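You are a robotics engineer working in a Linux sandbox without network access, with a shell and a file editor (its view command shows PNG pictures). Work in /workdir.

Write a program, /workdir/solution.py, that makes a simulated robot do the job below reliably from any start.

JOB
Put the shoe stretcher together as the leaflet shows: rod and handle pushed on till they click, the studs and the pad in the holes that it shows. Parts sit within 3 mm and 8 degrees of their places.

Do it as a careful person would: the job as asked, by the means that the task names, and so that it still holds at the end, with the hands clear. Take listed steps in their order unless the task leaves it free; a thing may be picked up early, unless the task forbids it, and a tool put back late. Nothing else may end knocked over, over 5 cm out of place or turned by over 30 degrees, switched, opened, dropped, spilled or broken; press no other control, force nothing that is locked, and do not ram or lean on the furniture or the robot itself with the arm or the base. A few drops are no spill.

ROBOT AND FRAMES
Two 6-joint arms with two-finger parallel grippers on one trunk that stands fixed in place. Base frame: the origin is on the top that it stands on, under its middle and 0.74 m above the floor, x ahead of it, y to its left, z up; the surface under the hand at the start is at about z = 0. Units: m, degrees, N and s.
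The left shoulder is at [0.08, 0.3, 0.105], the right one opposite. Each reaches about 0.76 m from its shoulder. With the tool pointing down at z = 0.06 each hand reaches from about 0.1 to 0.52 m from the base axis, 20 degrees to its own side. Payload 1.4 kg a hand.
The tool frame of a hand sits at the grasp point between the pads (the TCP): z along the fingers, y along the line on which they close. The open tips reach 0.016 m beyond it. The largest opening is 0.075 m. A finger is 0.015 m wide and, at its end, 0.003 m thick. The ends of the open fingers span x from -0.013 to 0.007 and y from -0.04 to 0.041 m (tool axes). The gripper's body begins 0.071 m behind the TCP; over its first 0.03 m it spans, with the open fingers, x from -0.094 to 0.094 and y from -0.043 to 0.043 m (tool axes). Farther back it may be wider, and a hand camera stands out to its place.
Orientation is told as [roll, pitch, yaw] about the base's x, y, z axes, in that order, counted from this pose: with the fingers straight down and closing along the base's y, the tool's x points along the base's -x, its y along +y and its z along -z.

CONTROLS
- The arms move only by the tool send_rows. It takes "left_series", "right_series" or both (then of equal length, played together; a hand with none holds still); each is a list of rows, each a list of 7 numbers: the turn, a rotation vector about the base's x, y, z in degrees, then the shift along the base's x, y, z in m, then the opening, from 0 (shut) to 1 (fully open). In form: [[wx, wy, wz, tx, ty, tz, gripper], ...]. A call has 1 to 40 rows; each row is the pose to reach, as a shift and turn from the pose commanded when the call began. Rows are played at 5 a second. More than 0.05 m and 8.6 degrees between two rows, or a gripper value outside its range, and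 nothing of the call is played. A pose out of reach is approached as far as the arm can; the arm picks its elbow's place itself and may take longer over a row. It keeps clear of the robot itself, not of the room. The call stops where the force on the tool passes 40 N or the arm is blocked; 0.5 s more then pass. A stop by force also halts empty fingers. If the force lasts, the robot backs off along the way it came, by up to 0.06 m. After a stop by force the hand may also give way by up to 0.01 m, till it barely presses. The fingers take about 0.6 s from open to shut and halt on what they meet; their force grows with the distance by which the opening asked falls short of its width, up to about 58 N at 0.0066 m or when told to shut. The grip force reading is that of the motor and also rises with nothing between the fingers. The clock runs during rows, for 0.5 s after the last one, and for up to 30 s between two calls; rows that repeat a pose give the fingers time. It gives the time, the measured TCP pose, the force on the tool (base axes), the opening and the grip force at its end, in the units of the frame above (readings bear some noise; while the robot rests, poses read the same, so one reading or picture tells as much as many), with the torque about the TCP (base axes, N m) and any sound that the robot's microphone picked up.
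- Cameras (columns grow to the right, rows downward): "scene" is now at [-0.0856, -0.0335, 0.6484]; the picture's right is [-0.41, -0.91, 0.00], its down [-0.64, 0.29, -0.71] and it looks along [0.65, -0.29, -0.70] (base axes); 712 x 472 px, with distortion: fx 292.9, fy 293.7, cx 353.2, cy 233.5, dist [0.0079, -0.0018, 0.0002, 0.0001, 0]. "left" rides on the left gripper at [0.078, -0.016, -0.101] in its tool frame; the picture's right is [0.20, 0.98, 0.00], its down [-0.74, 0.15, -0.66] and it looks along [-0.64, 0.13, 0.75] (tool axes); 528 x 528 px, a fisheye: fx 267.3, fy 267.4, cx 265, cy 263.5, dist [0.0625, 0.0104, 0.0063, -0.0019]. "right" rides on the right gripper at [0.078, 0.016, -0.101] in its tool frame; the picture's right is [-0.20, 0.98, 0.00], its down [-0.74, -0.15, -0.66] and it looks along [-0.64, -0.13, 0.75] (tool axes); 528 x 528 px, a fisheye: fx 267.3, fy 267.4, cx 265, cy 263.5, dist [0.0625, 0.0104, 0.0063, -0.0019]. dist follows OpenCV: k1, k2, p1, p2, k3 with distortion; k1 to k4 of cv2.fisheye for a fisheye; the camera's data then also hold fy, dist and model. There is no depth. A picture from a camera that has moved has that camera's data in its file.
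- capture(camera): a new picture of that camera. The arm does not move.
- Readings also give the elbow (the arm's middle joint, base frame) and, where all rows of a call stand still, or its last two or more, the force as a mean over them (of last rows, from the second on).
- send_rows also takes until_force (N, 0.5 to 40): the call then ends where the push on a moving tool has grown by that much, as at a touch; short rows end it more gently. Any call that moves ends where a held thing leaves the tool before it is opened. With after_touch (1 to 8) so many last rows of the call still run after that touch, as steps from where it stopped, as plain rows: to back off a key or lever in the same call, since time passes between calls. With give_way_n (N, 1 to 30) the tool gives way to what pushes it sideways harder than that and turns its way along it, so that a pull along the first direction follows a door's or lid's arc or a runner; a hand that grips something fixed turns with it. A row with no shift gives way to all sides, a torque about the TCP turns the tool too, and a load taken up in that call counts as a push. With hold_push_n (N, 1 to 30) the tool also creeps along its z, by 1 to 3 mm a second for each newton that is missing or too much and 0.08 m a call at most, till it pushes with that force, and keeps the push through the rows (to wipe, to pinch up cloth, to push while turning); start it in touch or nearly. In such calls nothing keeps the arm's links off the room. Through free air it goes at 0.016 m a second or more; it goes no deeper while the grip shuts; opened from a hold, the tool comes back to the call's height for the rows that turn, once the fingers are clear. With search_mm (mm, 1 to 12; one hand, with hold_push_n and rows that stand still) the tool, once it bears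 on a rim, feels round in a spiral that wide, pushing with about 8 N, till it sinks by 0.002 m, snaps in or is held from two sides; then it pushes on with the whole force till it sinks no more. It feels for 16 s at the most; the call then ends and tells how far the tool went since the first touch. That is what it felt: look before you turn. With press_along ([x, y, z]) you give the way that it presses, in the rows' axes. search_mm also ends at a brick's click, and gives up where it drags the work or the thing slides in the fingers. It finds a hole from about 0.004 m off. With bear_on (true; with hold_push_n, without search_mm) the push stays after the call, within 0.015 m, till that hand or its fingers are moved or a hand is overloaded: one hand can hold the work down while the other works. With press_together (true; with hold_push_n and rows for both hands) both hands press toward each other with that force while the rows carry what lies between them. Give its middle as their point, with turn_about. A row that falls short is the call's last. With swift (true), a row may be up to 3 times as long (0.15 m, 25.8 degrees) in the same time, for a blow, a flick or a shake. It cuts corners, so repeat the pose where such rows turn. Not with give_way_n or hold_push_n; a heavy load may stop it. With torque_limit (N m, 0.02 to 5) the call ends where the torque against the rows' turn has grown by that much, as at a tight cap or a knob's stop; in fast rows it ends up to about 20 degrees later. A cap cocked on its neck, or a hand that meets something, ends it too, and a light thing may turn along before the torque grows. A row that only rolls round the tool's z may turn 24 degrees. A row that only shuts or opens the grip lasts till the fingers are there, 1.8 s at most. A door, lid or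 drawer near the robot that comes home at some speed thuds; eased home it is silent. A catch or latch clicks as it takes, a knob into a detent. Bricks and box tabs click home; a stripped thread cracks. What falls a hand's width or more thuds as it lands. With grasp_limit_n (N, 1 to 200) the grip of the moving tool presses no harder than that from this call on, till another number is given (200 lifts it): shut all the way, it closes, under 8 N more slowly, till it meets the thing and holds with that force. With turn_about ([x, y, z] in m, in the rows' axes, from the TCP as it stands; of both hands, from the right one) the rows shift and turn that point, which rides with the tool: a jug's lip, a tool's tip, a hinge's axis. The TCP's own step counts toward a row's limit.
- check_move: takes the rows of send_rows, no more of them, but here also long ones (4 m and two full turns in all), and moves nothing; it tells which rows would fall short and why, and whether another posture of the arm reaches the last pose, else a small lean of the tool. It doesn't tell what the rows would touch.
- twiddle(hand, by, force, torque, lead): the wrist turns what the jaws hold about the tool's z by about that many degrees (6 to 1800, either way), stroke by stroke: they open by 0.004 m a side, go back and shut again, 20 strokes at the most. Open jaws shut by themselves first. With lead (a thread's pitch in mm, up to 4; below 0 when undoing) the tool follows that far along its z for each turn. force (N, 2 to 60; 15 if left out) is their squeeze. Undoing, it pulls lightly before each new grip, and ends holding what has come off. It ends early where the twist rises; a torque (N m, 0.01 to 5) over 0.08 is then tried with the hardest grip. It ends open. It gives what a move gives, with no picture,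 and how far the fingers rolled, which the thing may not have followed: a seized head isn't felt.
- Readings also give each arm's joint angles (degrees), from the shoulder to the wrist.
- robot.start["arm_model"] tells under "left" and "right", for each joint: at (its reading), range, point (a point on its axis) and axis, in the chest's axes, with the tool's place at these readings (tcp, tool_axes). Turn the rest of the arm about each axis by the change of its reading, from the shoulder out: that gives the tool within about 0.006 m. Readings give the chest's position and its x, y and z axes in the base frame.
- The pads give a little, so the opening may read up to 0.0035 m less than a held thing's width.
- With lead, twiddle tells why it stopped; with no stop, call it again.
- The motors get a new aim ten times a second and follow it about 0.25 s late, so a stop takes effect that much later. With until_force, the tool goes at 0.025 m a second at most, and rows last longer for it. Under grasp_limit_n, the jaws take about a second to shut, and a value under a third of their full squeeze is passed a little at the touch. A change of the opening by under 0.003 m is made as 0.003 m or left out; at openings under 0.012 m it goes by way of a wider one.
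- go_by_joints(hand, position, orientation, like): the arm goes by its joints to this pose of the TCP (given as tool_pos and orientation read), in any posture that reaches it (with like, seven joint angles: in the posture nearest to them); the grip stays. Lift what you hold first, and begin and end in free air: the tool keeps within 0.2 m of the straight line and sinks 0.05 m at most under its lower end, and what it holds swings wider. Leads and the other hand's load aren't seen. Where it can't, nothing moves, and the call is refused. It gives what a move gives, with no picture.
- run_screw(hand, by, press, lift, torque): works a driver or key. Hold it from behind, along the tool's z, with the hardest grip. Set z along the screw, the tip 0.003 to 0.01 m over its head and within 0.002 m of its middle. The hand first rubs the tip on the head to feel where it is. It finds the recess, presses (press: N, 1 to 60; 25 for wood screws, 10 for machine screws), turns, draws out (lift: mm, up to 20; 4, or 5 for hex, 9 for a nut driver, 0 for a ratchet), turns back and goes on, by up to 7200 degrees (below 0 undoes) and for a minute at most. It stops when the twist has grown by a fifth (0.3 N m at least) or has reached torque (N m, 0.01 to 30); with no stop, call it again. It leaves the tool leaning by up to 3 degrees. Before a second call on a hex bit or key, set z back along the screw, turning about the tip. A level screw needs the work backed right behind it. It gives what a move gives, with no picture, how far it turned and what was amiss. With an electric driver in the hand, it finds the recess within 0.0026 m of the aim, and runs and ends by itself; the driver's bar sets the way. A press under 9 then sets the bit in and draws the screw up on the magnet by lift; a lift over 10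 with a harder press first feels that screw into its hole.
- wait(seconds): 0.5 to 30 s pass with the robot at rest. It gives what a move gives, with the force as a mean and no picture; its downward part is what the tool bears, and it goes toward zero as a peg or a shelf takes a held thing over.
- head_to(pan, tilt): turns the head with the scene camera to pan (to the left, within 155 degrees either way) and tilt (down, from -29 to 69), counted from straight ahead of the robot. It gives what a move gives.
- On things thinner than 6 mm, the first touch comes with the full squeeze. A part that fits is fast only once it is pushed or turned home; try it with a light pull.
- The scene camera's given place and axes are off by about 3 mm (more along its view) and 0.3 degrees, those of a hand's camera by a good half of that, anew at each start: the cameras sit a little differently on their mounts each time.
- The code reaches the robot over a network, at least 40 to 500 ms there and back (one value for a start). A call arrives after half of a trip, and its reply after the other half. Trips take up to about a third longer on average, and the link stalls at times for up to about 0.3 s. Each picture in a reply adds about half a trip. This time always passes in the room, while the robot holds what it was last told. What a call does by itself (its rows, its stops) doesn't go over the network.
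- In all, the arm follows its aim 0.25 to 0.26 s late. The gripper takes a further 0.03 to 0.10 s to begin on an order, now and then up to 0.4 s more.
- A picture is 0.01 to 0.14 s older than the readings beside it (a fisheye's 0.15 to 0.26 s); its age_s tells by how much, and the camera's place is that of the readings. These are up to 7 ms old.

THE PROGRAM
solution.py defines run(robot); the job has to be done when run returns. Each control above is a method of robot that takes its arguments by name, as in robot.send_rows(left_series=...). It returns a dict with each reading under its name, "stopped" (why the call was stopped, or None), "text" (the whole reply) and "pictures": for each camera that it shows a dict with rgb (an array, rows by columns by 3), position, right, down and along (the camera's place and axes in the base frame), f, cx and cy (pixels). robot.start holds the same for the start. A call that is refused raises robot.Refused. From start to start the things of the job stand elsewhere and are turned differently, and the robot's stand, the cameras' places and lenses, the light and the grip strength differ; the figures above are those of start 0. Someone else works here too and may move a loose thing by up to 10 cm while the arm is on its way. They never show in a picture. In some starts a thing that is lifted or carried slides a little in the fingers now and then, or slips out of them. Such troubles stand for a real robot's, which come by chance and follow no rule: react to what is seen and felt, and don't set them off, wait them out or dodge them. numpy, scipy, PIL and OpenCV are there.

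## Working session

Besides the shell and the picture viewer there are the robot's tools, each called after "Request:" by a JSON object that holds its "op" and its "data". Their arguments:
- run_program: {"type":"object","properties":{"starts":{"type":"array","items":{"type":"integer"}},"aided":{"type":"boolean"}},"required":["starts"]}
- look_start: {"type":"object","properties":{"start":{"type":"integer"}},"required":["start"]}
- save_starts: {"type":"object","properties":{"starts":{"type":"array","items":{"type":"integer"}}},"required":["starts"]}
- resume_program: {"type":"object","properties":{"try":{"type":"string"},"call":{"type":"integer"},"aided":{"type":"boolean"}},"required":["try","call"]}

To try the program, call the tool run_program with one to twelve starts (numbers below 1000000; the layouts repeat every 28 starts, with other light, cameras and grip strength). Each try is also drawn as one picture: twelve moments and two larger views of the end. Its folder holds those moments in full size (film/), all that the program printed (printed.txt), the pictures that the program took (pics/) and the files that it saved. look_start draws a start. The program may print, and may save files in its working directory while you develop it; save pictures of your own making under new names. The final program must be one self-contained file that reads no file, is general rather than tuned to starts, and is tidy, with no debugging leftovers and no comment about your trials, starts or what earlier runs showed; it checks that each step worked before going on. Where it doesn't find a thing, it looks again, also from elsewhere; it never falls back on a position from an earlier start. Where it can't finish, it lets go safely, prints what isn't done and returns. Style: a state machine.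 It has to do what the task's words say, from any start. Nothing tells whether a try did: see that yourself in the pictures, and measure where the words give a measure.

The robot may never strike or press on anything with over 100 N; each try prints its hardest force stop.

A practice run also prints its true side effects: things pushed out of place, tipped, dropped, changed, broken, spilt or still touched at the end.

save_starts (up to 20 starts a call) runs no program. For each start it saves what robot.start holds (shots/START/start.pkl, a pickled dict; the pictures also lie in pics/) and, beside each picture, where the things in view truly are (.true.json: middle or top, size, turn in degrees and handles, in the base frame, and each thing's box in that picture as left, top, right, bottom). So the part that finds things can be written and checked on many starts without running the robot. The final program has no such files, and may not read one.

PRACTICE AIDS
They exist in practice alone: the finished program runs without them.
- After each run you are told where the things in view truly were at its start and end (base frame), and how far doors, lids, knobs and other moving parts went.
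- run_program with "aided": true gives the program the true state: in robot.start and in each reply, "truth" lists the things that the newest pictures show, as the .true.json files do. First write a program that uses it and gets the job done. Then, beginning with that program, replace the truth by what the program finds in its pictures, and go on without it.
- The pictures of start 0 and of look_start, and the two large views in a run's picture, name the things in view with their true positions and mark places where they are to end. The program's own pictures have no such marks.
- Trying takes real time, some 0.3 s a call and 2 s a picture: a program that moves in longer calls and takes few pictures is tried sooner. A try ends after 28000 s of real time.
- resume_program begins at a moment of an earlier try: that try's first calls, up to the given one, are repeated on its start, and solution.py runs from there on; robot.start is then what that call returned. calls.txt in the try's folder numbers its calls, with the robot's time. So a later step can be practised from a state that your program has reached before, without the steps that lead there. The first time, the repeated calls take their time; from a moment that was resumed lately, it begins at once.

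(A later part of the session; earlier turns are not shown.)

```bash
cd /workdir && ls && ls src dev runs && wc -l src/*.py && cat dev/CONF.py && cat dev/build.py
```

```text
dev
pics
runs
shots
solution.py
src
src_v1
start0
v
dev:
CONF.py
F.json
F_new.json
G.json
G_new.json
L.sh
RESUME
S.sh
ba.py
ba2.py
baf.py
build.py
ck.py
common.py
e1.py
e2.py
e3.py
e4.py
e5.py
hooks.py
load.py
m.py
t1.py
t10.py
t11.py
t12.py
t13.py
t14.py
t15.py
t16.py
t17.py
t18.py
t19.py
t2.py
t20.py
t21.py
t22.py
t23.py
t24.py
t25.py
t26.py
t3.py
t30.py
t31.py
t32.py
t33.py
t34.py
t35.py
t36.py
t37.py
t4.py
t5.py
t6.py
t7.py
t8.py
t9.py
vis0.py
x1.py
x2.py
x3.py
x4.py
x5.py
x6.py
xl.py
xlib.py

runs:
003_start2
004_start2
005_start2
006_start2
007_start0
008_start0
009_start0
010_start6
011_start6
012_start6
013_start6
014_start6
015_start6
016_start6
017_start6
018_start6
019_start6
020_start6
021_start6
022_start6
023_start13
023_start17
023_start22
024_start20
024_start4
024_start7

src:
a_geometry.py
b2_parts.py
b3_parts.py
b_shapes.py
c2_search.py
c_vision.py
d_motion.py
e2_eyes.py
e_plan.py
f_job.py
   194 src/a_geometry.py
   108 src/b2_parts.py
    86 src/b3_parts.py
    75 src/b_shapes.py
   102 src/c2_search.py
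   471 src/c_vision.py
   252 src/d_motion.py
   138 src/e2_eyes.py
   217 src/e_plan.py
   423 src/f_job.py
  2066 total
def main(job,state):
    job.step(state)
    rig,w=job.rig,job.world
    B=w.pose('board');side='left'
    key=(round(B[0,3],1),abs(heading(B[:3,0]))>3*DEG)
    N={(0.5,False):14,(0.5,True):22,(0.4,False):28}[key]
    print('N',N)
    tool=B@shift(-0.235,0.11,0)@turn(20*DEG*EY)@FINGERS_DOWN@shift(0,0,-TIP_LENGTH-2*MM)
    print(w.joints_for(side,tool)/DEG)
    rig.set_opening(side,0.012)
    rig.travel(side,rig.joints_for(side,raised(tool,0.04)));job.look(side)
    rig.settle(side,raised(tool,0.01));job.look(side)
    rig.glide(side,tool);job.look(side)
    start=w.pose(side)
    for F in [0]+list(np.arange(4,27,2.)):
        q=w.joints[side];tips=carry(w.pose(side),TIP_LENGTH*EZ)
        rig.aim[side]=q-0*rig.bias[side]
        lean=lean_for(w,side,q,-F*B[:3,0]-N*EZ,tips)
        if not bearable(q,lean): print('unbearable',lean/DEG);break
        rig.exert({side:lean})
        rig.call('capture',camera='scene')
        t=[x for x in DEV['truth'] if 'board' in x['name']][0]
        moved=(w.pose(side)[:3,3]-start[:3,3])/MM
        print('F',F,'hand',moved,'board',np.array(t['centre'])*1e3,t['yaw'])
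        if np.linalg.norm(moved)>60:break
    rig.aim[side]=w.joints[side]
    rig.relax();rig.move(side,raised(w.pose(side),0.04))
CONF.update(main=main)
import sys,glob
ORDER=['a_geometry','b_shapes','b2_parts','b3_parts','c_vision','c2_search','d_motion','e_plan','e2_eyes','f_job']
text=''.join(open('/workdir/src/%s.py'%f).read() for f in ORDER)
for extra in sys.argv[1:]:
    text+='\n\n'+open('/workdir/dev/'+extra+'.py').read()
open('/workdir/solution.py','w').write(text)
compile(text,'solution.py','exec')
print(len(text.splitlines()),'lines')
```

```bash
cd /workdir && cat src/f_job.py
```

```text
# ---------------------------------------------------------------- the job

ON_RACK = {"rod": shift(-0.086, -0.009, 0.0237), "spacer": shift(0.115, -0.009, 0.0262),
           "handle": shift(0.222, 0.015, 0.0252), "pad": shift(-0.2353, 0.03, 0.0237) @ UP,
           "stud1": shift(-0.1644, -0.03, 0.0237) @ UP, "stud2": shift(-0.2124, -0.03, 0.0237) @ UP,
           "stud3": shift(-0.2604, -0.03, 0.0237) @ UP}
PARKED = {"left": np.array([60, -15, 95, 75, 0, 0]) * DEG, "right": np.array([-60, -15, 95, 75, 0, 0]) * DEG}
LOOKOUTS = [(0.24, 0.06), (0.08, 0.06), (0.15, -0.1), (-0.1, -0.1), (-0.2, 0.08), (0.15, -0.22), (-0.1, -0.22)]
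BEFORE_MOUTH = 6 * MM
# Where a mouth is felt for, beside where it is seen, and the ways of feeling: (depth, aside, aside).
TRIES = np.array([(0, 0), (0, 0), (0, 1.5), (0, -1.5), (1.5, 0), (-1.5, 0), (0, 3), (0, -3)]) * MM
STRAIGHT_ON = np.array([(-BEFORE_MOUTH, 0, 0), (12 * MM, 0, 0)])
ROUND_AND_ON = np.array([(3 + 4 * t, 4.5 * t * math.cos(15 * t), 4.5 * t * math.sin(15 * t)) for t in np.linspace(0, 1, 21)]
                        + [(8, 0, 0), (20, 0, 0)]) * MM
HOME = 2 * MM
MOST_SETBACKS = 10


class State(enum.Enum):
    """Each state is named after the method of Job that does its work and gives the next state."""

    SURVEY = "survey"
    CHOOSE = "choose"
    FIND = "find"
    PLAN = "plan"
    MAKE_ROOM = "make_room"
    TAKE = "take"
    PUT_DOWN = "put_down"
    LINE_UP = "line_up"
    ENGAGE = "engage"
    SEAT = "seat"
    LET_GO = "let_go"
    CHECK = "check"
    RECOVER = "recover"
    FINISH = "finish"
    GIVE_UP = "give_up"
    DONE = "done"


class Job:
    """name: the part in work. leg: its present carry. holder: the hand that backs the toe block."""

    def __init__(self, robot):
        self.rig = Rig(robot)
        self.world, self.eyes = self.rig.world, Eyes(self.rig)
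        self.home, self.clicked = set(), set()
        self.name = self.leg = self.holder = self.fork = self.problem = None
        self.misses = 0
        self.setbacks = collections.Counter()

    def run(self):
        state = State.SURVEY
        while state is not State.DONE:
            state = self.step(state)

    def step(self, state):
        try:
            return getattr(self, state.value)()
        except Trouble as trouble:
            self.problem = str(trouble)
            self.setbacks[self.name] += 1
            return State.RECOVER if self.setbacks[self.name] < MOST_SETBACKS else State.GIVE_UP

    # -- what the states share

    def look(self, side, *needed, fresh=()):
        self.eyes.look(side, fresh)
        for name in needed:
            if name in self.eyes.lost:
                raise Trouble(f"the {name} is not where it was")

    def seat_pose(self, name):
        return self.world.pose("toe") @ PARTS[name].seat

    def off_seat(self, name):
        """Where a part's mouth is, as seen from its seat: x is how far it has yet to go."""
        return carry(inverse(self.seat_pose(name)), self.world.pose(name)[:3, 3])

    def is_engaged(self, name):
        off, askew = self.off_seat(name), angle_between(self.world.pose(name)[:3, 0], self.seat_pose(name)[:3, 0])
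        return -0.01 < off[0] < PARTS[name].entry - 6 * MM and np.linalg.norm(off[1:]) < 4 * MM and askew < 20 * DEG

    def goal(self, distance, aside=(0, 0)):
        """The hand's pose that holds the part a distance before its seat."""
        pose = self.seat_pose(self.name) @ shift(distance, *aside) @ self.leg.goal
        return pose @ inverse(self.world.relative(self.name, self.leg.side))

    def approach(self, side, target, tool, tolerance):
        """Brings the open hand to the pose `tool` in a thing's frame, looking at the thing on the way."""
        rig, world = self.rig, self.world
        planned = world.pose(target) @ tool
        rig.travel(side, rig.joints_for(side, backed_off(planned, HOVER)))
        self.look(side, target)
        if not self.eyes.total(self.eyes.matches, target).confirms():
            self.eyes.lost.add(target)
        for distance in (0.035, 0.018, 0, 0, 0, 0, 0):
            goal = world.pose(target) @ tool
            if target in self.eyes.lost or np.linalg.norm(goal[:3, 3] - planned[:3, 3]) > 0.02:
                raise Trouble(f"the {target} is not where it was")
            if (np.abs(carry(inverse(goal), world.pose(side)[:3, 3])) < tolerance).all():
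                return
            rig.settle(side, backed_off(goal, distance), 1.0 if distance else 0.7)
            self.look(side)
        if np.linalg.norm(carry(inverse(goal), world.pose(side)[:3, 3])) > 4 * MM:
            raise Trouble(f"the {side} hand doesn't get to the {target}")

    def view(self, point, shunned=()):
        """Looks at a point with the hand that can do so best; tells whether one can."""
        plans = [(*plan_view(self.world, side, point, shunned), side) for side in SIDES
                 if side != self.holder and not self.world.load(side)]
        cost, joints, side = min(plans, key=lambda plan: plan[0], default=(math.inf, None, None))
        if joints is not None:
            self.rig.travel(side, joints)
            self.look(side)
        return joints is not None

    def withdraw(self, side, opening, distance=0.04):
        self.rig.set_opening(side, opening)
        self.rig.move(side, backed_off(self.world.pose(side), distance))

    def hold_toe(self, side, fork):
        """Stands a hand's fingers before the toe block's nose, unless they stand there already."""
        rig, world = self.rig, self.world
        if self.holder == side and np.linalg.norm(carry(inverse(self.fork), world.relative(side, "toe")[:3, 3])) < 0.02:
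            return
        self.leave_toe()
        rig.set_opening(side, MAX_OPENING)
        self.approach(side, "toe", fork, 2.5 * MM)
        self.holder, self.fork = side, fork
        rig.set_opening(side, FORK_OPENING)
        rig.glide(side, world.pose("toe") @ shift(0.006, 0, 0) @ fork)
        world.loosen("toe", 2 * SLID)
        self.look(side, "toe")

    def leave_toe(self):
        side, self.holder = self.holder, None
        if side:
            self.rig.relax([side])
            self.rig.set_opening(side, MAX_OPENING)
            self.rig.move(side, raised(backed_off(self.world.pose(side), 0.05), 0.02))
            self.world.loosen("toe", SLID)

    def park(self, side):
        if side == self.holder:
            self.leave_toe()
        if np.abs(self.world.joints[side] - PARKED[side]).max() > 8 * DEG:
            self.rig.travel(side, PARKED[side])

    def holder_lean(self, push):
        side, world = self.holder, self.world
        tips = carry(world.pose(side), TIP_LENGTH * EZ)
        return {side: lean_for(world, side, world.joints[side], holding_force(world.pose("toe"), push), tips)}

    def brace(self):
        """Has the fork press on the mat."""
        if self.leg.fork is not None and not self.rig.lean[self.holder].any():
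            self.rig.exert(self.holder_lean(0))

    def look_at_work(self, touching=False):
        """Looks at the held part before its seat; a touch moves things and bends the arm."""
        world, side = self.world, self.leg.side
        world.loosen("toe", spread([0, 0, 0.4], [1.5, 0.5, 0]) * (1 if touching else 0.4))
        if touching:
            world.loosen("board", spread([0, 0, 0.03], [0.2, 0.2, 0]))
            world.loosen(self.name, spread(0.3, 0.1))
            world.loosen_arm(side, 0.5)
        self.look(side, self.name, "toe", fresh=[self.name] * touching)

    def has_clicked(self):
        if self.rig.clicks:
            self.clicked.add(self.name)
        return PARTS[self.name].clicks and self.name in self.clicked

    def push(self, side, part):
        """Pushes the part home, ever harder until it clicks, with the other hand against the toe block."""
        rig, world = self.rig, self.world
        seat = self.seat_pose(self.name)
        lean = lean_for(world, side, world.joints[side], -seat[:3, 0], seat[:3, 3])
        for force in np.arange(6, part.push + 1, 3) if part.clicks else [part.push]:
            leans = {side: force * lean, **(self.holder_lean(force) if part.on_rod else {})}
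            if self.has_clicked() or not all(bearable(world.joints[s], leans[s]) for s in leans):
                break
            rig.exert(leans)
        rig.relax()

    def lay(self, name):
        """Tells the model that a part has left the fingers for a level top."""
        self.world.attach(name, "board")
        self.world.loosen(name, LYING)

    # -- the states

    def survey(self):
        """Finds the board with what is on it and learns how each hand's camera truly looks."""
        rig, world, eyes = self.rig, self.world, self.eyes
        picture = rig.capture("scene")
        board = find_board(world, picture)
        for pan in (-40, 0, 40, -80, 80):
            if board is None:
                rig.call("head_to", pan=pan, tilt=50)
                picture = rig.capture("scene")
                board = find_board(world, picture)
        if board is None:
            self.problem = "the board is nowhere to be seen"
            return State.GIVE_UP
        world.place("board", None, board, spread([0, 0, 3], [10, 10, 0]))
        world.balance(picture)
        world.place("rack", "board", shift(0, -0.09, 0), 2 * SLID)
        world.place("toe", "board", shift(-0.068, 0.04, 0.024), 3 * SLID)
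        for name, pose in ON_RACK.items():
            world.place(name, "rack", pose, spread(0.7, [1, 0.5, 0.4]))
        world.fit(picture, ["board", "rack", "toe"])
        board = world.pose("board")
        attitudes = [turn(EZ * (heading(board[:3, 0]) + yaw * DEG)) for yaw in range(-12, 13, 3)]
        ranked = rank_poses(world, picture, open_view(world, picture, ()), "leaflet", attitudes,
                            grid(carry(board, [0, 0.3, -MAT_HEIGHT]), 0.08, 0.008), 0.012)
        world.place("leaflet", None, ranked[0][1], spread([0, 0, 2], [6, 6, 0]))
        eyes.lost.add("heel")
        eyes.look("scene")
        for side in reversed(SIDES):
            joints = plan_view(world, side, carry(world.pose("toe"), [-0.06, 0, 0]))[1]
            if joints is not None:
                rig.travel(side, joints)
                self.look(side)
            self.park(side)
        return State.CHOOSE

    def choose(self):
        """Takes up the first step of the leaflet that isn't done."""
        self.name, self.leg = next((name for name in PARTS if name not in self.home), None), None
        if self.eyes.lost & {"toe", "heel", self.name}:
            return State.FIND
        return State.PLAN if self.name else State.FINISH

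    def find(self):
        """Looks for a lost thing: where the scene camera suggests, where it was, then all round."""
        world, eyes = self.world, self.eyes
        name = next(name for name in ("toe", "heel", self.name) if name in eyes.lost)
        places = [floor_under(world, world.pose(name)[:3, 3])] if world.is_known(name) else []
        eyes.look("scene")
        hints = eyes.patches(name, 2)
        places = [place for _, place in hints[:1]] + places + [place for _, place in hints[1:]]
        shunned = []
        for place in places + [carry(world.pose("board"), [*spot, 0]) for spot in LOOKOUTS] + places:
            if self.view(place, shunned):
                if name not in eyes.lost or eyes.search(name):
                    return State.CHOOSE
                shunned.append(world.camera_pose(eyes.picture)[:3, 3])
        for side in SIDES:
            self.park(side)
        raise Trouble(f"the {name} is nowhere to be seen")

    def plan(self):
        world, name = self.world, self.name
        engaged = self.is_engaged(name)
        self.leg = Planner(world, name, engaged).first_leg()
        if self.leg is None:
            self.problem = f"the {name} is out of reach"
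            return State.GIVE_UP
        body = world.bodies[name]
        if engaged:
            world.attach(name, "toe")
            body.local = PARTS[name].seat @ shift(self.off_seat(name)[0], 0, 0) @ self.leg.goal
        else:
            body.local = body.local @ self.leg.twin
        return State.MAKE_ROOM

    def make_room(self):
        """Has the other hand back the toe block if the part goes on the rod, else keep away."""
        side, other = self.leg.side, OTHER[self.leg.side]
        if self.holder == side:
            self.leave_toe()
        if self.leg.fork is not None:
            if self.holder != other:
                self.park(side)
            self.hold_toe(other, self.leg.fork)
        elif self.holder != other or not PARTS[self.name].on_rod:
            self.park(other)
        return State.TAKE

    def take(self):
        rig, world, name, side, grip = self.rig, self.world, self.name, self.leg.side, self.leg.grip
        engaged = self.is_engaged(name)
        rig.set_opening(side, grip.opening(0.018))
        self.approach(side, name, grip.tool, np.array([1.8, 1.8, 1.3]) * MM)
        rig.set_opening(side, 0)
        if not -3.5 * MM < world.opening[side] - grip.width < 0.6 * MM:
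            raise Trouble(f"the fingers did not close on the {name}")
        rig.width[side] = world.opening[side]
        world.attach(name, side)
        world.loosen(name, spread([4, 0.7, 4], [0.4, 2, 0.4]))
        closing = grip.tool[:3, 1]
        world.constrain(name, side, lambda pose: np.array([carry(pose, grip.point)[1] / (0.2 * MM),
                                                           *(pose[[0, 2], :3] @ closing) / (0.5 * DEG)]))
        self.misses = rig.clicks = 0
        if engaged:
            return State.SEAT
        rig.move(side, raised(world.pose(side), 0.03), step=0.008)
        world.loosen("rack", SLID)
        world.loosen(name, spread(0.5, 0.2))
        self.look(side, name, fresh=[name])
        return State.LINE_UP if self.leg.mounts else State.PUT_DOWN

    def put_down(self):
        """Sets the part on the mat, to take it anew."""
        rig, world, name, side = self.rig, self.world, self.name, self.leg.side

        def goal(height):
            return raised(world.pose("board") @ self.leg.goal @ inverse(world.relative(name, side)), height)

        rig.travel(side, rig.joints_for(side, goal(LIFT)))
        self.look(side, name)
        rig.settle(side, goal(6 * MM))
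        self.look(side, name)
        rig.glide(side, goal(-1.5 * MM))
        rig.set_opening(side, self.leg.grip.opening(0.018))
        world.place(name, "board", shift(*(world.relative(name, "board") - self.leg.goal)[:2, 3], 0) @ self.leg.goal, LYING)
        rig.move(side, backed_off(world.pose(side), HOVER))
        self.look(side)
        return State.CHOOSE

    def line_up(self):
        """Brings the part's mouth before the place where it goes on, by sight."""
        rig, name, side, part = self.rig, self.name, self.leg.side, PARTS[self.name]
        aside = TRIES[self.misses] + [0, part.above]
        if np.linalg.norm(self.off_seat(name) - part.entry * EX) > 0.015:
            rig.travel(side, rig.joints_for(side, raised(self.goal(part.entry + 0.015), 0.015)))
            self.look(side, name, "toe")
            rig.settle(side, self.goal(part.entry + 0.012, aside))
        else:
            rig.glide(side, self.goal(part.entry + 0.006, TRIES[self.misses]), self.goal(part.entry + 0.012, aside), step=4 * MM)
        self.brace()
        self.look_at_work()
        for tolerance in np.array([0.8, 1.0, 1.3, 2]) * MM:
            rig.settle(side, self.goal(part.entry + BEFORE_MOUTH, aside))
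            self.look_at_work()
            if np.linalg.norm(self.off_seat(name)[1:] - aside) < tolerance:
                break
        return State.ENGAGE

    def engage(self):
        """Feels for the mouth: the part gets some millimetres on only where it fits."""
        rig, name, side, part = self.rig, self.name, self.leg.side, PARTS[self.name]
        for way in (STRAIGHT_ON, ROUND_AND_ON):
            rig.glide(side, *[self.goal(part.entry - point[0], TRIES[self.misses] + point[1:]) for point in way], step=2 * MM)
            self.look_at_work(touching=True)
            if self.is_engaged(name):
                return State.SEAT
        self.misses = (self.misses + 1) % len(TRIES)
        if not self.misses:
            raise Trouble(f"the {name} doesn't go on")
        return State.LINE_UP

    def seat(self):
        """Slides the part along to its seat and pushes it home."""
        rig, name, side, part = self.rig, self.name, self.leg.side, PARTS[self.name]
        left = self.off_seat(name)[0]
        self.brace()
        for distance in np.linspace(left, 0, 1 + math.ceil(max(left - 3 * MM, 0) / 0.045))[1:]:
            rig.glide(side, self.goal(distance), step=2.5 * MM)
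            self.look_at_work(touching=True)
            if self.off_seat(name)[0] > distance + 0.02:
                return State.LINE_UP
        self.push(side, part)
        self.look_at_work(touching=True)
        return State.LET_GO

    def let_go(self):
        world, name, part = self.world, self.name, PARTS[self.name]
        self.rig.relax()
        left = 0 if self.has_clicked() else max(self.off_seat(name)[0], 0)
        play = np.abs(part.seat[:3, 0]) * (0 if self.has_clicked() else 3) + 0.2
        world.place(name, "toe", part.seat @ shift(left, 0, 0) @ self.leg.goal, spread([2, 0.2, 0.2], play))
        self.withdraw(self.leg.side, self.leg.grip.opening(0.008))
        world.loosen("toe", SLID)
        return State.CHECK

    def check(self):
        """A part is home if it is seen at its seat and, where it has to, has clicked."""
        name = self.name
        self.look(self.leg.side, "toe")
        if self.eyes.matches[name].refutes():
            self.lay(name)
            self.eyes.lost.add(name)
            raise Trouble(f"the {name} is not on its seat")
        if self.off_seat(name)[0] > HOME or (PARTS[name].clicks and name not in self.clicked):
            raise Trouble(f"the {name} has not gone home")
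        self.home.add(name)
        return State.CHOOSE

    def recover(self):
        """Gets both hands free and clear after a setback."""
        rig, world = self.rig, self.world
        rig.relax()
        for side in SIDES:
            for name in world.load(side):
                if side != rig.dropper() and name not in self.eyes.lost and self.setbacks[name] % 3:
                    return State.PUT_DOWN if not self.leg.mounts else State.SEAT if self.is_engaged(name) else State.LINE_UP
                self.lay(name)
                self.eyes.lost.add(name)
            if side != self.holder and Obstacles(world, side).gap(world.joints[side], MAX_OPENING, 0.01) < 0.01:
                self.withdraw(side, min(max(world.opening[side], rig.width[side]) + 0.016, MAX_OPENING))
            elif side != self.holder and rig.asked_opening[side] == 0:
                rig.set_opening(side, MAX_OPENING)
        return State.CHOOSE if world.is_known("leaflet") else State.SURVEY

    def finish(self):
        """Clears the hands and measures once more where the parts sit."""
        self.leave_toe()
        for side in SIDES:
            self.park(side)
        print("The shoe stretcher is put together.")
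        return State.DONE

    def give_up(self):
        print(f"Not done: {', '.join(name for name in PARTS if name not in self.home)} ({self.problem}).")
        return State.DONE


def run(robot):
    Job(robot).run()
```

```bash
cd /workdir && cat src/a_geometry.py src/b_shapes.py
```

```text
import collections
import enum
import itertools
import math
import re

import cv2
import numpy as np
from scipy.spatial import ConvexHull
from scipy.spatial.transform import Rotation

# ---------------------------------------------------------------- geometry
# Metres and radians; a pose is a 4 x 4 matrix.

MM = 0.001
DEG = math.pi / 180
EX, EY, EZ = np.eye(3)


def skew(v):
    return np.array([[0, -v[2], v[1]], [v[2], 0, -v[0]], [-v[1], v[0], 0]])


def unit(v):
    return v / np.maximum(np.linalg.norm(v, axis=-1, keepdims=True), 1e-12)


def turn(vector):
    """The pose that turns by a rotation vector."""
    result = np.eye(4)
    result[:3, :3] = cv2.Rodrigues(np.asarray(vector, float))[0]
    return result


def shift(*vector):
    """The pose that shifts by x, y, z or by one vector."""
    result = np.eye(4)
    result[:3, 3] = np.ravel(vector)
    return result


def frame(x_axis, z_axis, origin):
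    result = shift(origin)
    z_axis = unit(np.asarray(z_axis, float))
    y_axis = unit(np.cross(z_axis, x_axis))
    result[:3, :3] = np.column_stack([np.cross(y_axis, z_axis), y_axis, z_axis])
    return result


def righted(pose, up=EZ):
    """The pose rolled about its x axis till its z axis is nearest to `up`."""
    return frame(pose[:3, 0], np.cross(pose[:3, 0], np.cross(up + 1e-6 * pose[:3, 2], pose[:3, 0])), pose[:3, 3])


def inverse(pose):
    result = np.eye(4)
    result[:3, :3] = pose[:3, :3].T
    result[:3, 3] = -pose[:3, 3] @ pose[:3, :3]
    return result


def carry(pose, points):
    return np.asarray(points) @ pose[:3, :3].T + pose[:3, 3]


def turn_between(start, end):
    """The rotation vector, in the outer axes, from one pose to another."""
    return Rotation.from_matrix(end[:3, :3] @ start[:3, :3].T).as_rotvec()


def nudged(pose, step):
    """The pose turned about its origin and shifted, both in the outer axes."""
    result = turn(step[:3]) @ pose
    result[:3, 3] = pose[:3, 3] + step[3:]
    return result


def twist_matrix(axes, origin):
    """Maps a step along `axes` (turn about `origin`, shift) to a twist in the base frame."""
    result = np.zeros((6, 6))
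    result[:3, :3] = result[3:, 3:] = axes
    result[3:, :3] = skew(origin) @ axes
    return result


def step_between(start, end):
    """The step that `nudged` takes from one pose to another."""
    return np.concatenate([turn_between(start, end), end[:3, 3] - start[:3, 3]])


def spread(degrees, millimetres):
    """The uncertainty of a pose: turns about and shifts along three axes."""
    return np.concatenate([np.broadcast_to(degrees, 3) * DEG, np.broadcast_to(millimetres, 3) * MM])


def heading(vector):
    return math.atan2(vector[1], vector[0])


def angle_between(a, b):
    return math.acos(np.clip(unit(a) @ unit(b), -1, 1))


# ---------------------------------------------------------------- arm kinematics

SIDES = ("left", "right")
SHOULDER = {"left": np.array([0.06, 0.3, 0.105]), "right": np.array([0.06, -0.3, 0.105])}
SHOULDER_OUT, UPPER_ARM, FOREARM, WRIST = 0.02, 0.264, 0.25224, 0.074
ELBOW_STRAIGHT = 13.76 * DEG
TOOL_OFFSET = np.array([0.044, 0, 0.1663])
JOINT_LOW = np.array([-148, -88, 14, -88, -88, -118]) * DEG
JOINT_HIGH = np.array([148, 118, 175, 88, 88, 118]) * DEG
STIFFNESS = np.array([80.0, 80, 80, 10, 10, 10])  # N m per radian that a joint lies off its aim
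FINGERS_DOWN = np.diag([-1.0, 1, -1, 1])
MAX_OPENING = 0.075


class Chain:
    """An arm at given joint angles: a point on each joint's axis, the axes and the tool's pose."""

    def __init__(self, side, q):
        out = np.array([math.cos(q[0]), math.sin(q[0]), 0])
        across = np.array([-out[1], out[0], 0])

        def slope(angle):
            return out * math.sin(angle) + EZ * math.cos(angle)

        pitch = q[1] + q[2] + q[3]
        shoulder = SHOULDER[side] + SHOULDER_OUT * out
        elbow = shoulder + UPPER_ARM * slope(q[1])
        wrist = elbow + FOREARM * slope(q[1] + q[2] - ELBOW_STRAIGHT)
        centre = wrist + WRIST * slope(pitch)
        swing = slope(pitch + math.pi / 2)
        z_axis = slope(pitch) * math.cos(q[4]) - across * math.sin(q[4])
        y_axis = across * math.cos(q[4]) + slope(pitch) * math.sin(q[4])
        cos, sin = math.cos(q[5]), math.sin(q[5])
        self.tool = np.eye(4)
        self.tool[:3, :3] = np.array([swing * cos + y_axis * sin, y_axis * cos - swing * sin, z_axis]).T
        self.tool[:3, 3] = centre + self.tool[:3, :3] @ TOOL_OFFSET
        self.points = np.array([SHOULDER[side], shoulder, elbow, wrist, centre, centre])
        self.axes = np.array([EZ, across, across, across, swing, z_axis])

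    def twists(self):
        return np.vstack([self.axes.T, np.cross(self.points, self.axes).T])

    def torques(self, force, point):
        """The joint torques that exert `force` at `point`."""
        return np.cross(self.axes, point - self.points) @ force

    def weight_torques(self):
        """The torques that the arm's own weight puts on its joints."""
        masses = ((1.5, self.points[1:3].mean(0), 2), (1.0, self.points[2:4].mean(0), 3),
                  (0.9, self.points[4], 4), (0.8, carry(self.tool, [-0.035, 0, -0.1]), 6))
        return sum(self.torques(-9.81 * kg * EZ, at) * (np.arange(6) < n) for kg, at, n in masses)


def solve_joints(side, tools):
    """The joint angles for one tool pose or many, whatever their limits; NaN beyond the arm's length."""
    axes = tools[..., :3, :3]
    x, y, z = np.moveaxis(tools[..., :3, 3] - axes @ TOOL_OFFSET - SHOULDER[side], -1, 0)
    q0 = np.arctan2(y, x)
    cos, sin = np.cos(q0)[..., None], np.sin(q0)[..., None]
    outward, across = cos * axes[..., 0, :] + sin * axes[..., 1, :], cos * axes[..., 1, :] - sin * axes[..., 0, :]
    pitch = (np.arctan2(outward[..., 2], axes[..., 2, 2]) + 0.5) % (2 * math.pi) - 0.5
    out, up = np.hypot(x, y) - SHOULDER_OUT - WRIST * np.sin(pitch), z - WRIST * np.cos(pitch)
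    bend = (out * out + up * up - UPPER_ARM ** 2 - FOREARM ** 2) / (2 * UPPER_ARM * FOREARM)
    bend = np.arccos(np.where(np.abs(bend) <= 1, bend, np.nan))
    q1 = np.arctan2(out, up) - np.arctan2(FOREARM * np.sin(bend), UPPER_ARM + FOREARM * np.cos(bend))
    q2 = bend + ELBOW_STRAIGHT
    return np.stack([q0, q1, q2, pitch - q1 - q2, np.arcsin(np.clip(-across[..., 2], -1, 1)),
                     np.arctan2(across[..., 0], across[..., 1])], axis=-1)


def joint_room(q):
    """How far each joint is from its nearer limit (below 0: beyond it, or out of reach)."""
    return np.nan_to_num(np.minimum(q - JOINT_LOW, JOINT_HIGH - q), nan=-math.pi)


def read_tool(reply, side):
    pose = shift(reply[side + "_tool_pos"])
    pose[:3, :3] = Rotation.from_euler("xyz", reply[side + "_orientation"], degrees=True).as_matrix()
    return pose @ FINGERS_DOWN


def read_joints(reply, side):
    """The joint angles; the tool's pose gives them more finely, except with a stretched elbow."""
    q = np.delete(np.array(reply[side + "_joint angles"], float), 2) * DEG
    q[4] -= math.pi / 2
    if side == "left":
        q[[0, 4, 5]] *= -1
    fine = solve_joints(side, read_tool(reply, side))
    return fine if np.abs(fine - q).max() < 1.0 * DEG else q


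# ---------------------------------------------------------------- shapes

class Solid:
    """A convex piece of a thing, given by its corners in millimetres.

    colour: what its outline is matched to (None: it only hides and blocks). roughness: how far the
    model may be off. margin: by how much it is widened where it hides other things. upright: it is
    the bright band on a mirroring rod, which stays on top however the rod is rolled.
    """

    def __init__(self, corners, colour=None, roughness=0.1, margin=0.5, opaque=True, samples=70, blur=0.3,
                 upright=False):
        hull = ConvexHull(np.asarray(corners, float) * MM)
        self.corners = hull.points[hull.vertices]
        self.colour, self.opaque, self.samples, self.blur = colour, opaque, samples, blur
        self.roughness, self.margin, self.upright = roughness * MM, margin * MM, upright
        self.centre = (self.corners.min(0) + self.corners.max(0)) / 2
        self.radius = np.linalg.norm(self.corners - self.centre, axis=1).max()
        _, first, plane_of = np.unique(np.round(hull.equations, 6) + 0.0, axis=0, return_index=True, return_inverse=True)
        self.planes, plane_of = hull.equations[first], plane_of.ravel()
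        self.thickness = max(np.ptp(self.corners, axis=0).min(), np.sort(np.ptp(self.corners, axis=0))[1] / 2)
        edges = [(*np.delete(hull.simplices[i], k), plane_of[i], plane_of[j])
                 for i, row in enumerate(hull.neighbors) for k, j in enumerate(row) if plane_of[i] < plane_of[j]]
        edges = np.array(edges)
        self.edge_ends, self.edge_planes = hull.points[edges[:, :2]], edges[:, 2:]
        gap = np.clip(self.radius / 8, 2.5 * MM, 20 * MM)
        along = np.vstack([np.linspace(a, b, 2 + int(np.linalg.norm(b - a) / gap)) for a, b in self.edge_ends])
        along = along[np.argsort(-np.linalg.norm(along - self.centre, axis=1))]
        self.probes = along[np.unique(np.round(along / gap), axis=0, return_index=True)[1]]

    def clearance(self, points):
        """A lower bound on the points' distances from the solid (below 0: inside)."""
        return (points @ self.planes[:, :3].T + self.planes[:, 3]).max(-1)

    def span(self, eye, rays, margin):
        """The distances at which rays enter and leave the solid."""
        height = self.planes[:, :3] @ eye + self.planes[:, 3] - margin
        closing = rays @ self.planes[:, :3].T
        distance = -height / np.where(np.abs(closing) < 1e-12, 1e-12, closing)
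        entering = closing <= -1e-12
        return np.where(entering, distance, -np.inf).max(1), np.where(entering, np.inf, distance).min(1)

    def outline(self, eye, spacing):
        """Points on the outline as seen from `eye`, `spacing` radians apart, and their outward normals."""
        facing = self.planes[:, :3] @ eye + self.planes[:, 3] > 0
        ends = self.edge_ends[facing[self.edge_planes[:, 0]] != facing[self.edge_planes[:, 1]]] - eye
        if len(ends) == 0:
            return np.zeros((0, 3)), np.zeros((0, 3))
        normals = np.cross(ends[:, 0], ends[:, 1])
        angles = np.arctan2(np.linalg.norm(normals, axis=1), np.einsum("ij,ij->i", ends[:, 0], ends[:, 1]))
        normals = unit(normals) * -np.sign(normals @ (self.centre - eye))[:, None]
        passed = np.cumsum(angles)
        marks = np.arange(spacing / 2, passed[-1], spacing)
        edge = np.searchsorted(passed, marks)
        left = passed[edge] - marks
        weights = np.column_stack([np.sin(left), np.sin(angles[edge] - left)]) / np.linalg.norm(ends[edge], axis=2)
        weights /= weights.sum(1, keepdims=True)
        return eye + np.einsum("ij,ijk->ik", weights, ends[edge]), normals[edge]


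def box(xs, ys, zs):
    return np.array(list(itertools.product(xs, ys, zs)), float)


def lathe(profile, sides=32):
    """Corners of a body turned about x, from (x, radius) pairs."""
    angles = np.arange(sides) * 2 * math.pi / sides
    return np.array([[x, radius * math.cos(a), radius * math.sin(a)] for x, radius in profile for a in angles])


def disc(centre, normal, radius, colour, **options):
    corners = lathe([(0, radius), (0.02, radius)], 20)
    return Solid(carry(frame(normal, np.cross(normal, EY), centre), corners), colour, opaque=False, **options)
```

```bash
cd /workdir && cat src/b2_parts.py src/b3_parts.py; cat dev/G.json | head -c 3000; echo; cat dev/F.json | head -c 2000
```

```text
# Each part's frame has its origin on the side that goes on first and x along the way it comes off.
# The board's frame lies on the mat, x along the board toward the stretcher's handle, y toward the leaflet.

MAT_HEIGHT, RACK_HEIGHT = 0.009, 0.0073
G = dict(
    toe_x=[-152, -149, -142, -130, -112, -90, -66, -35, -1],
    toe_w=[2.6, 11.4, 19.8, 28, 35, 38.8, 39, 32, 25.8],
    toe_h=[8.4, 15.4, 20.8, 25, 27.5, 30, 34.5, 41, 44], toe_n=[3.4, 3.9],
    hx=[-116, -91, -66, -39], hy=[17.], hz=[2.5, 5.5, 9.7, 15.5], hr=[2.5], bush=[8.9, 4.], axis=[24.],
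    heel_x=[0.5, 20, 34, 44, 51, 54], heel_w=[26, 26, 26, 23, 17, 8], heel_z=[46, 46, 39, 3, 1.5], heel_ring=[9, 4, 0, 54.5],
    rod=[143, 4, 20, 26, 8], band=[2.4, 3.2, 0.5], spacer=[40, 12], handle=[33.5, 9, 26.5, 6, 27], hbore=[4.2], sbore=[4.5],
    stud=[8, 7, 7, 10, 3.1, 11.4], pad=[14, 7.5, 11, 10.3, 5, 11.8], rack=[7.5, 285, 60], mat=[292, 157],
)
import os, json
if os.path.exists("/workdir/dev/G.json"):
    G.update(json.load(open("/workdir/dev/G.json")))

POSTS = [(-260.5, -30, 9), (-212.5, -30, 9), (-164.5, -30, 9), (-235.5, 30, 9)]
CRADLES = [(-47, -9.3, 4, 12.5, 24), (42, -9.3, 4, 12.5, 24), (125, -9.2, 4, 16, 19), (146, -9.2, 4, 16, 19), (229, 15, 4, 13, 20), (244, 15, 4, 13, 17)]


def make_shapes(G):
    AXIS = G["axis"][0]
    a = np.linspace(0, math.pi, 17)
    toe = [[[x, w * np.sign(math.cos(t)) * abs(math.cos(t)) ** e, h * abs(math.sin(t)) ** e - AXIS] for t in a]
           for x, w, h in zip(G["toe_x"], G["toe_w"], G["toe_h"]) for e in [2 / np.interp(x, [-152, 0], G["toe_n"])]]
    holes = [(x, s * G["hy"][0], z) for x, z in zip(G["hx"][:3], G["hz"][:3]) for s in (1, -1)] + [(G["hx"][3], 0, G["hz"][3])]
    h0, hs, top, foot, hf = G["heel_z"]
    heel = [[27.25 + (x - 27.25) * (1 - inset / 27), s * y * (1 - inset / 26), z - AXIS]
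            for x, y in zip(G["heel_x"], G["heel_w"]) for s in (1, -1)
            for z, inset in ((0, foot), (hf, 0), (hs, 0), (h0, top))]
    L, rr, c0, c1, cr = G["rod"]
    hl, hr, bx, br, bl = G["handle"]
    bw, bt, bb = G["band"]
    band = [[x, bw * math.sin(t), (bt - bb) / 2 + (bt + bb) / 2 * math.cos(t)] for x in (0, L) for t in np.arange(16) * math.pi / 8]

    def button(g, colour):
        r0, h0, r1, h1, r2, h2 = g
        return [Solid(lathe([(0, r0), (h0, r0), (h1, r1), (h2, r2)]), colour), Solid(lathe([(-13, 2.3), (0, 2.3)], 12), colour, roughness=0.2)]
    rz, ru, rv = G["rack"]
    mu, mv = G["mat"]
    return {
        "board": [Solid(box((-mu, mu), (-mv, mv), (-0.02, 0)), "mat", opaque=False, samples=200, blur=0.15),
                  Solid(box((-300, 300), (-165, 165), (-9, -0.1)), margin=0)],
        "rack": [Solid(box((-ru, ru), (-rv, rv), (rz - 0.02, rz)), "lit wood", opaque=False, samples=160, blur=0.15),
                 Solid(box((-ru, ru), (-rv, rv), (0, rz - 0.1)), margin=0)]
                + [Solid(carry(frame(EZ, EX, (x, y, 0)), lathe([(7, r), (23.3, r)], 12)), margin=0) for x, y, r in POSTS]
                + [Solid(box((x - dx, x + dx), (y + s * dy, y + s * (dy - 7)), (7, z)), margin=0.5) for x, y, dx, dy, z in CRADLES for s in (1, -1)],
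        "leaflet": [Solid(np.vstack([box((-210, 210), (-96.5, -93), (0,)), box((-210, 210), (56, 59.5), (265,))]), "white", roughness=1.5, margin=3),
                    Solid(np.vstack([box((-210, 210), (-93, 96.5), (0,)), box((-210, 210), (59.5,), (265,))]) * [0.99, 1, 0.99], "white", samples=0)],
        "toe": [Solid(np.vstack(toe[:6]), "beech", roughness=0.4, samples=70, blur=0.4), Solid(np.vstack(toe[5:]), "beech", roughness=0.4, samples=70, blur=0.4),
                Solid(lathe([(x, G["bush"][0]) for x in G["bush"][1:]]), "brass", opaque=False, roughness=0.2)]
               + [disc(np.array(h), (-0.15, h[1] * 0.005, 1), G["hr"][0], "hole", blur=1.0) for h in holes],
        "heel": [Solid(heel, "beech", roughness=0.3, samples=120)]
                + [Solid(lathe([(x, G["heel_ring"][0]) for x in G["heel_ring"][i:i + 2]]), "brass", opaque=False) for i in (1, 3)],
        "rod": [Solid(band, "steel", roughness=0.3, samples=120, blur=1.0, upright=True), Solid(lathe([(c0, cr), (c1, cr)]), "brass"),
                Solid(lathe([(0, rr), (L, rr)], 12))],
        "spacer": [Solid(lathe([(0, G["spacer"][1]), (G["spacer"][0], G["spacer"][1])]), "black")],
        "handle": [Solid(lathe([(0, hr), (hl, hr)]), "red"),
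                   Solid(carry(frame(EY, EZ, (bx, 0, 0)), lathe([(-bl, br - 1), (1 - bl, br), (bl - 1, br), (bl, br - 1)], 20)), "red")],
        "stud1": button(G["stud"], "white in shade"), "stud2": button(G["stud"], "white in shade"), "stud3": button(G["stud"], "white in shade"),
        "pad": button(G["pad"], "blue"),
    }


SHAPES = make_shapes(G)
HOLES = [(x, s * G["hy"][0], z) for x, z in zip(G["hx"][:3], G["hz"][:3]) for s in (1, -1)] + [(G["hx"][3], 0, G["hz"][3])]

F = dict(f=[6, -2, 3, 16, 7, -24, 7, 0, 0])
if os.path.exists("/workdir/dev/F.json"):
    F.update(json.load(open("/workdir/dev/F.json")))


def make_fingers(F):
    x0, x1, t0, z0, x2, x3, t1, y0, y1 = F["f"]
    tip = np.vstack([box((x0, x1), (y0, t0), (z0,)), box((x2, x3), (y1, t1), (-14,))])
    root = np.vstack([box((x2 + 0.1, x3 - 0.1), (y1 - 0.1, t1 + 0.1), (-13,)), box((7, -62), (0, 26), (-50,)), box((7, -88), (0, 26), (-72,))])
    return {sign: [Solid(tip * [1, sign, 1], "finger", margin=1.0), Solid(root * [1, sign, 1], "finger", margin=2, samples=0)] for sign in (1, -1)}


FINGERS = make_fingers(F)
PALM = Solid(box((7, -90), (-46, 46), (-61, -95)), margin=2)
NECK = Solid(carry(frame(EZ, EX, (-44, 0, 0)), lathe([(-200, 31), (-90, 31)], 12)), margin=2)
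CAMERA_BLOCK = Solid(box((-18, 18), (-18, 18), (-26, 3)), margin=5)
LIMBS = [Solid(lathe([(-40, radius), (length / MM + 40, radius)], 8), margin=10)
         for length, radius in ((0.105, 50), (UPPER_ARM, 50), (FOREARM, 45), (WRIST, 45))]
HAND_CAMERA = {side: frame((0.203 * s, 0.979, 0), (-0.643, 0.133 * s, 0.754), (0.078, -0.016 * s, -0.101))
               for side, s in (("left", 1), ("right", -1))}


FIXTURES = [Solid(box((-1000, 1500), (-1500, 1500), (-50, 0))), Solid(lathe([(0, 60), (700, 60)], 12)[:, ::-1], margin=10)]


def part_solids(name, pose):
    return [(solid, righted(pose) if solid.upright else pose) for solid in SHAPES[name]]


def hand_solids(side, opening):
    """The gripper's solids with their poses in the tool's frame."""
    result = [(solid, shift(0, sign * opening / 2, 0)) for sign in (1, -1) for solid in FINGERS[sign]]
    return result + [(PALM, np.eye(4)), (NECK, np.eye(4)), (CAMERA_BLOCK, HAND_CAMERA[side])]


def arm_solids(chain):
    points = [chain.points[0] * [1, 1, 0], *chain.points[1:5]]
    return [(solid, frame(unit(b - a), chain.axes[1], a)) for solid, a, b in zip(LIMBS, points, points[1:])]




# ---------------------------------------------------------------- how the parts are held and where they belong

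UP = frame(EZ, -EX, (0, 0, 0))
TIP_LENGTH, TIP_HALF_WIDTH = 15.35 * MM, 6 * MM


class Grip:
    """A way to hold a part: the tool's pose in the part's frame and the point midway between the pads."""

    def __init__(self, cost, tool, point, width, mounts):
        self.cost, self.tool, self.point, self.width, self.mounts = cost, tool, point, width, mounts

    def opening(self, play):
        return min(self.width + play, MAX_OPENING)


def pinches(cost, point, width, depths, pitches, base=FINGERS_DOWN, mounts=True, pitch_cost=0.0):
    """Grips that close along the y of `base` on a point (mm), with the fingertips a depth (mm) past it.

    The hand is pitched about that line, with its camera on either side; the mouth's side is better.
    """
    point = np.array(point) * MM
    return [Grip(cost + 1.2 * flip + 0.5 * rank + pitch_cost * pitch ** 2,
                 shift(point) @ base @ turn(pitch * EY) @ turn(flip * math.pi * EZ) @ shift(0, 0, depth * MM - TIP_LENGTH),
                 point, width * MM, mounts)
            for pitch in np.array(pitches) * DEG for flip in (0, 1) for rank, depth in enumerate(depths)]


def spins(degrees):
    return [turn(angle * DEG * EX) for angle in range(0, 360, degrees)]


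def lying(name, attitude, key=0):
    """A thing in an attitude with its lowest point at height 0 and its solid number `key` over the origin."""
    lowest = min(carry(attitude, solid.corners)[:, 2].min() for solid in SHAPES[name] if solid.opaque)
    return shift(*-carry(attitude, SHAPES[name][key].centre)[:2], -lowest) @ attitude


class Part:
    """All that is known of a part beforehand.

    seat: its pose at home in the toe block's frame. entry: how far (mm) it is engaged there.
    twins: turns that leave it looking the same. rests: how it may lie on a level top, the usual way
    first. push: the force that seats it, or the most that is tried if it clicks. above: how much
    higher (mm) it is lined up, to keep it off the mat.
    """

    def __init__(self, name, seat, entry, grips, twins, rests, push, clicks=False, above=0, key=0):
        self.seat, self.entry, self.grips, self.twins = seat, entry * MM, grips, twins
        self.rests, self.key = [lying(name, attitude, key) for attitude in rests], key
        self.push, self.clicks, self.above = push, clicks, above * MM
        self.on_rod = abs(seat[0, 0]) > 0.5


def button(name, hole, width, head, slope):
    base = inverse(UP) @ FINGERS_DOWN
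    grips = pinches(0, (head, 0, 0), width, [1.7], range(-60, 61, 10), base, pitch_cost=4)
    grips += pinches(1, (head, 0, 0), width, [1.7], range(70, 291, 20), base, mounts=False)
    return Part(name, shift(np.array(HOLES[hole]) * MM + 1.2 * MM * EZ) @ UP, 12, grips, spins(15),
                [turn(-slope * DEG * EY), turn(90 * DEG * EY)], 15)


def heel_grips():
    around, above = range(-180, 180, 10), range(-60, 61, 10)
    grips = [grip for cost, x in ((0, 20), (0.2, 10), (0.2, 30)) for grip in pinches(cost, (x, 0, 2), 52, [4], around)]
    grips += pinches(0.3, (20, 0, 13), 52, [4], above)
    return grips + pinches(0.5, (27.2, 0, 11), 53, [4], around, turn(90 * DEG * EZ) @ FINGERS_DOWN, mounts=False)


PARTS = {
    "rod": Part("rod", shift(-0.0206, 0, 0), 20.6,
                [grip for cost, x in ((0, 85), (0.3, 70), (0.6, 55), (0.3, 100))
                 for grip in pinches(cost, (x, 0, 0), 8, [6, 2.5], range(-50, 51, 10))],
                spins(15), [turn(1.86 * DEG * EY)], 34, clicks=True, key=1),
    "spacer": Part("spacer", shift(0.0059, 0, 0), 116.5, pinches(0, (19.75, 0, 0), 23.6, [5], range(-60, 61, 10)),
                   spins(15), [np.eye(4), UP], 6),
    "heel": Part("heel", shift(0.0459, 0, 0), 76.5, heel_grips(), spins(360),
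                 spins(90) + [UP], 8, above=4),
    "handle": Part("handle", shift(0.1005, 0, 0), 22,
                   pinches(0, (25.75, 0, 0), 53.6, [6, 3], range(-60, 61, 10)),
                   spins(180), [np.eye(4)], 34, clicks=True),
    "stud1": button("stud1", 0, 16, 3.7, 24), "stud2": button("stud2", 3, 16, 3.7, 24),
    "stud3": button("stud3", 4, 16, 3.7, 24), "pad": button("pad", 6, 27.4, 4.2, 41),
}
{"toe_x": [-151.99, -149.0, -142.0, -130.0, -112.0, -90.0, -66.0, -35.0, -2.0], "toe_w": [2.85, 12.18, 20.11, 28.07, 35.0, 38.61, 38.68, 32.22, 25.6], "toe_h": [10.44, 15.96, 20.96, 25.23, 28.35, 31.14, 34.5, 40.91, 44.15], "toe_n": [3.76, 3.97], "hx": [-117.05, -92.06, -67.07, -40.06], "hy": [16.97], "hz": [2.23, 5.64, 9.41, 14.98], "hr": [2.55], "bush": [8.5, -2.0, 0.0], "axis": [24.0], "heel_x": [0.7, 2.0, 30.0, 38.0, 44.0, 49.0, 52.0, 53.8], "heel_w": [24.87, 25.66, 26.15, 25.17, 22.81, 19.13, 14.36, 7.32], "heel_z": [46.0, 43.0, 3.23, 1.0, 3.35], "heel_ring": [9.07, 0.0, 0.5, 53.9, 54.3], "rod": [143, 4, 20.55, 26.5, 7.78], "band": [3.8, 4.0, 1.8], "spacer": [39.5, 11.8], "handle": [32.6, 8.86, 25.75, 5.71, 26.29], "hbore": [4.2], "sbore": [4.5], "stud": [7.96, 6.08, 6.94, 9.11, 2.93, 10.74], "pad": [13.72, 7.29, 10.83, 10.17, 5.0, 11.8], "rack": [7.31, 285.01, 59.98], "mat": [292.02, 156.76]}
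{"f": [6.23, -5.69, 2.75, 15.35, 6.3, -31.69, 8.02, -0.02, 0.79]}
```

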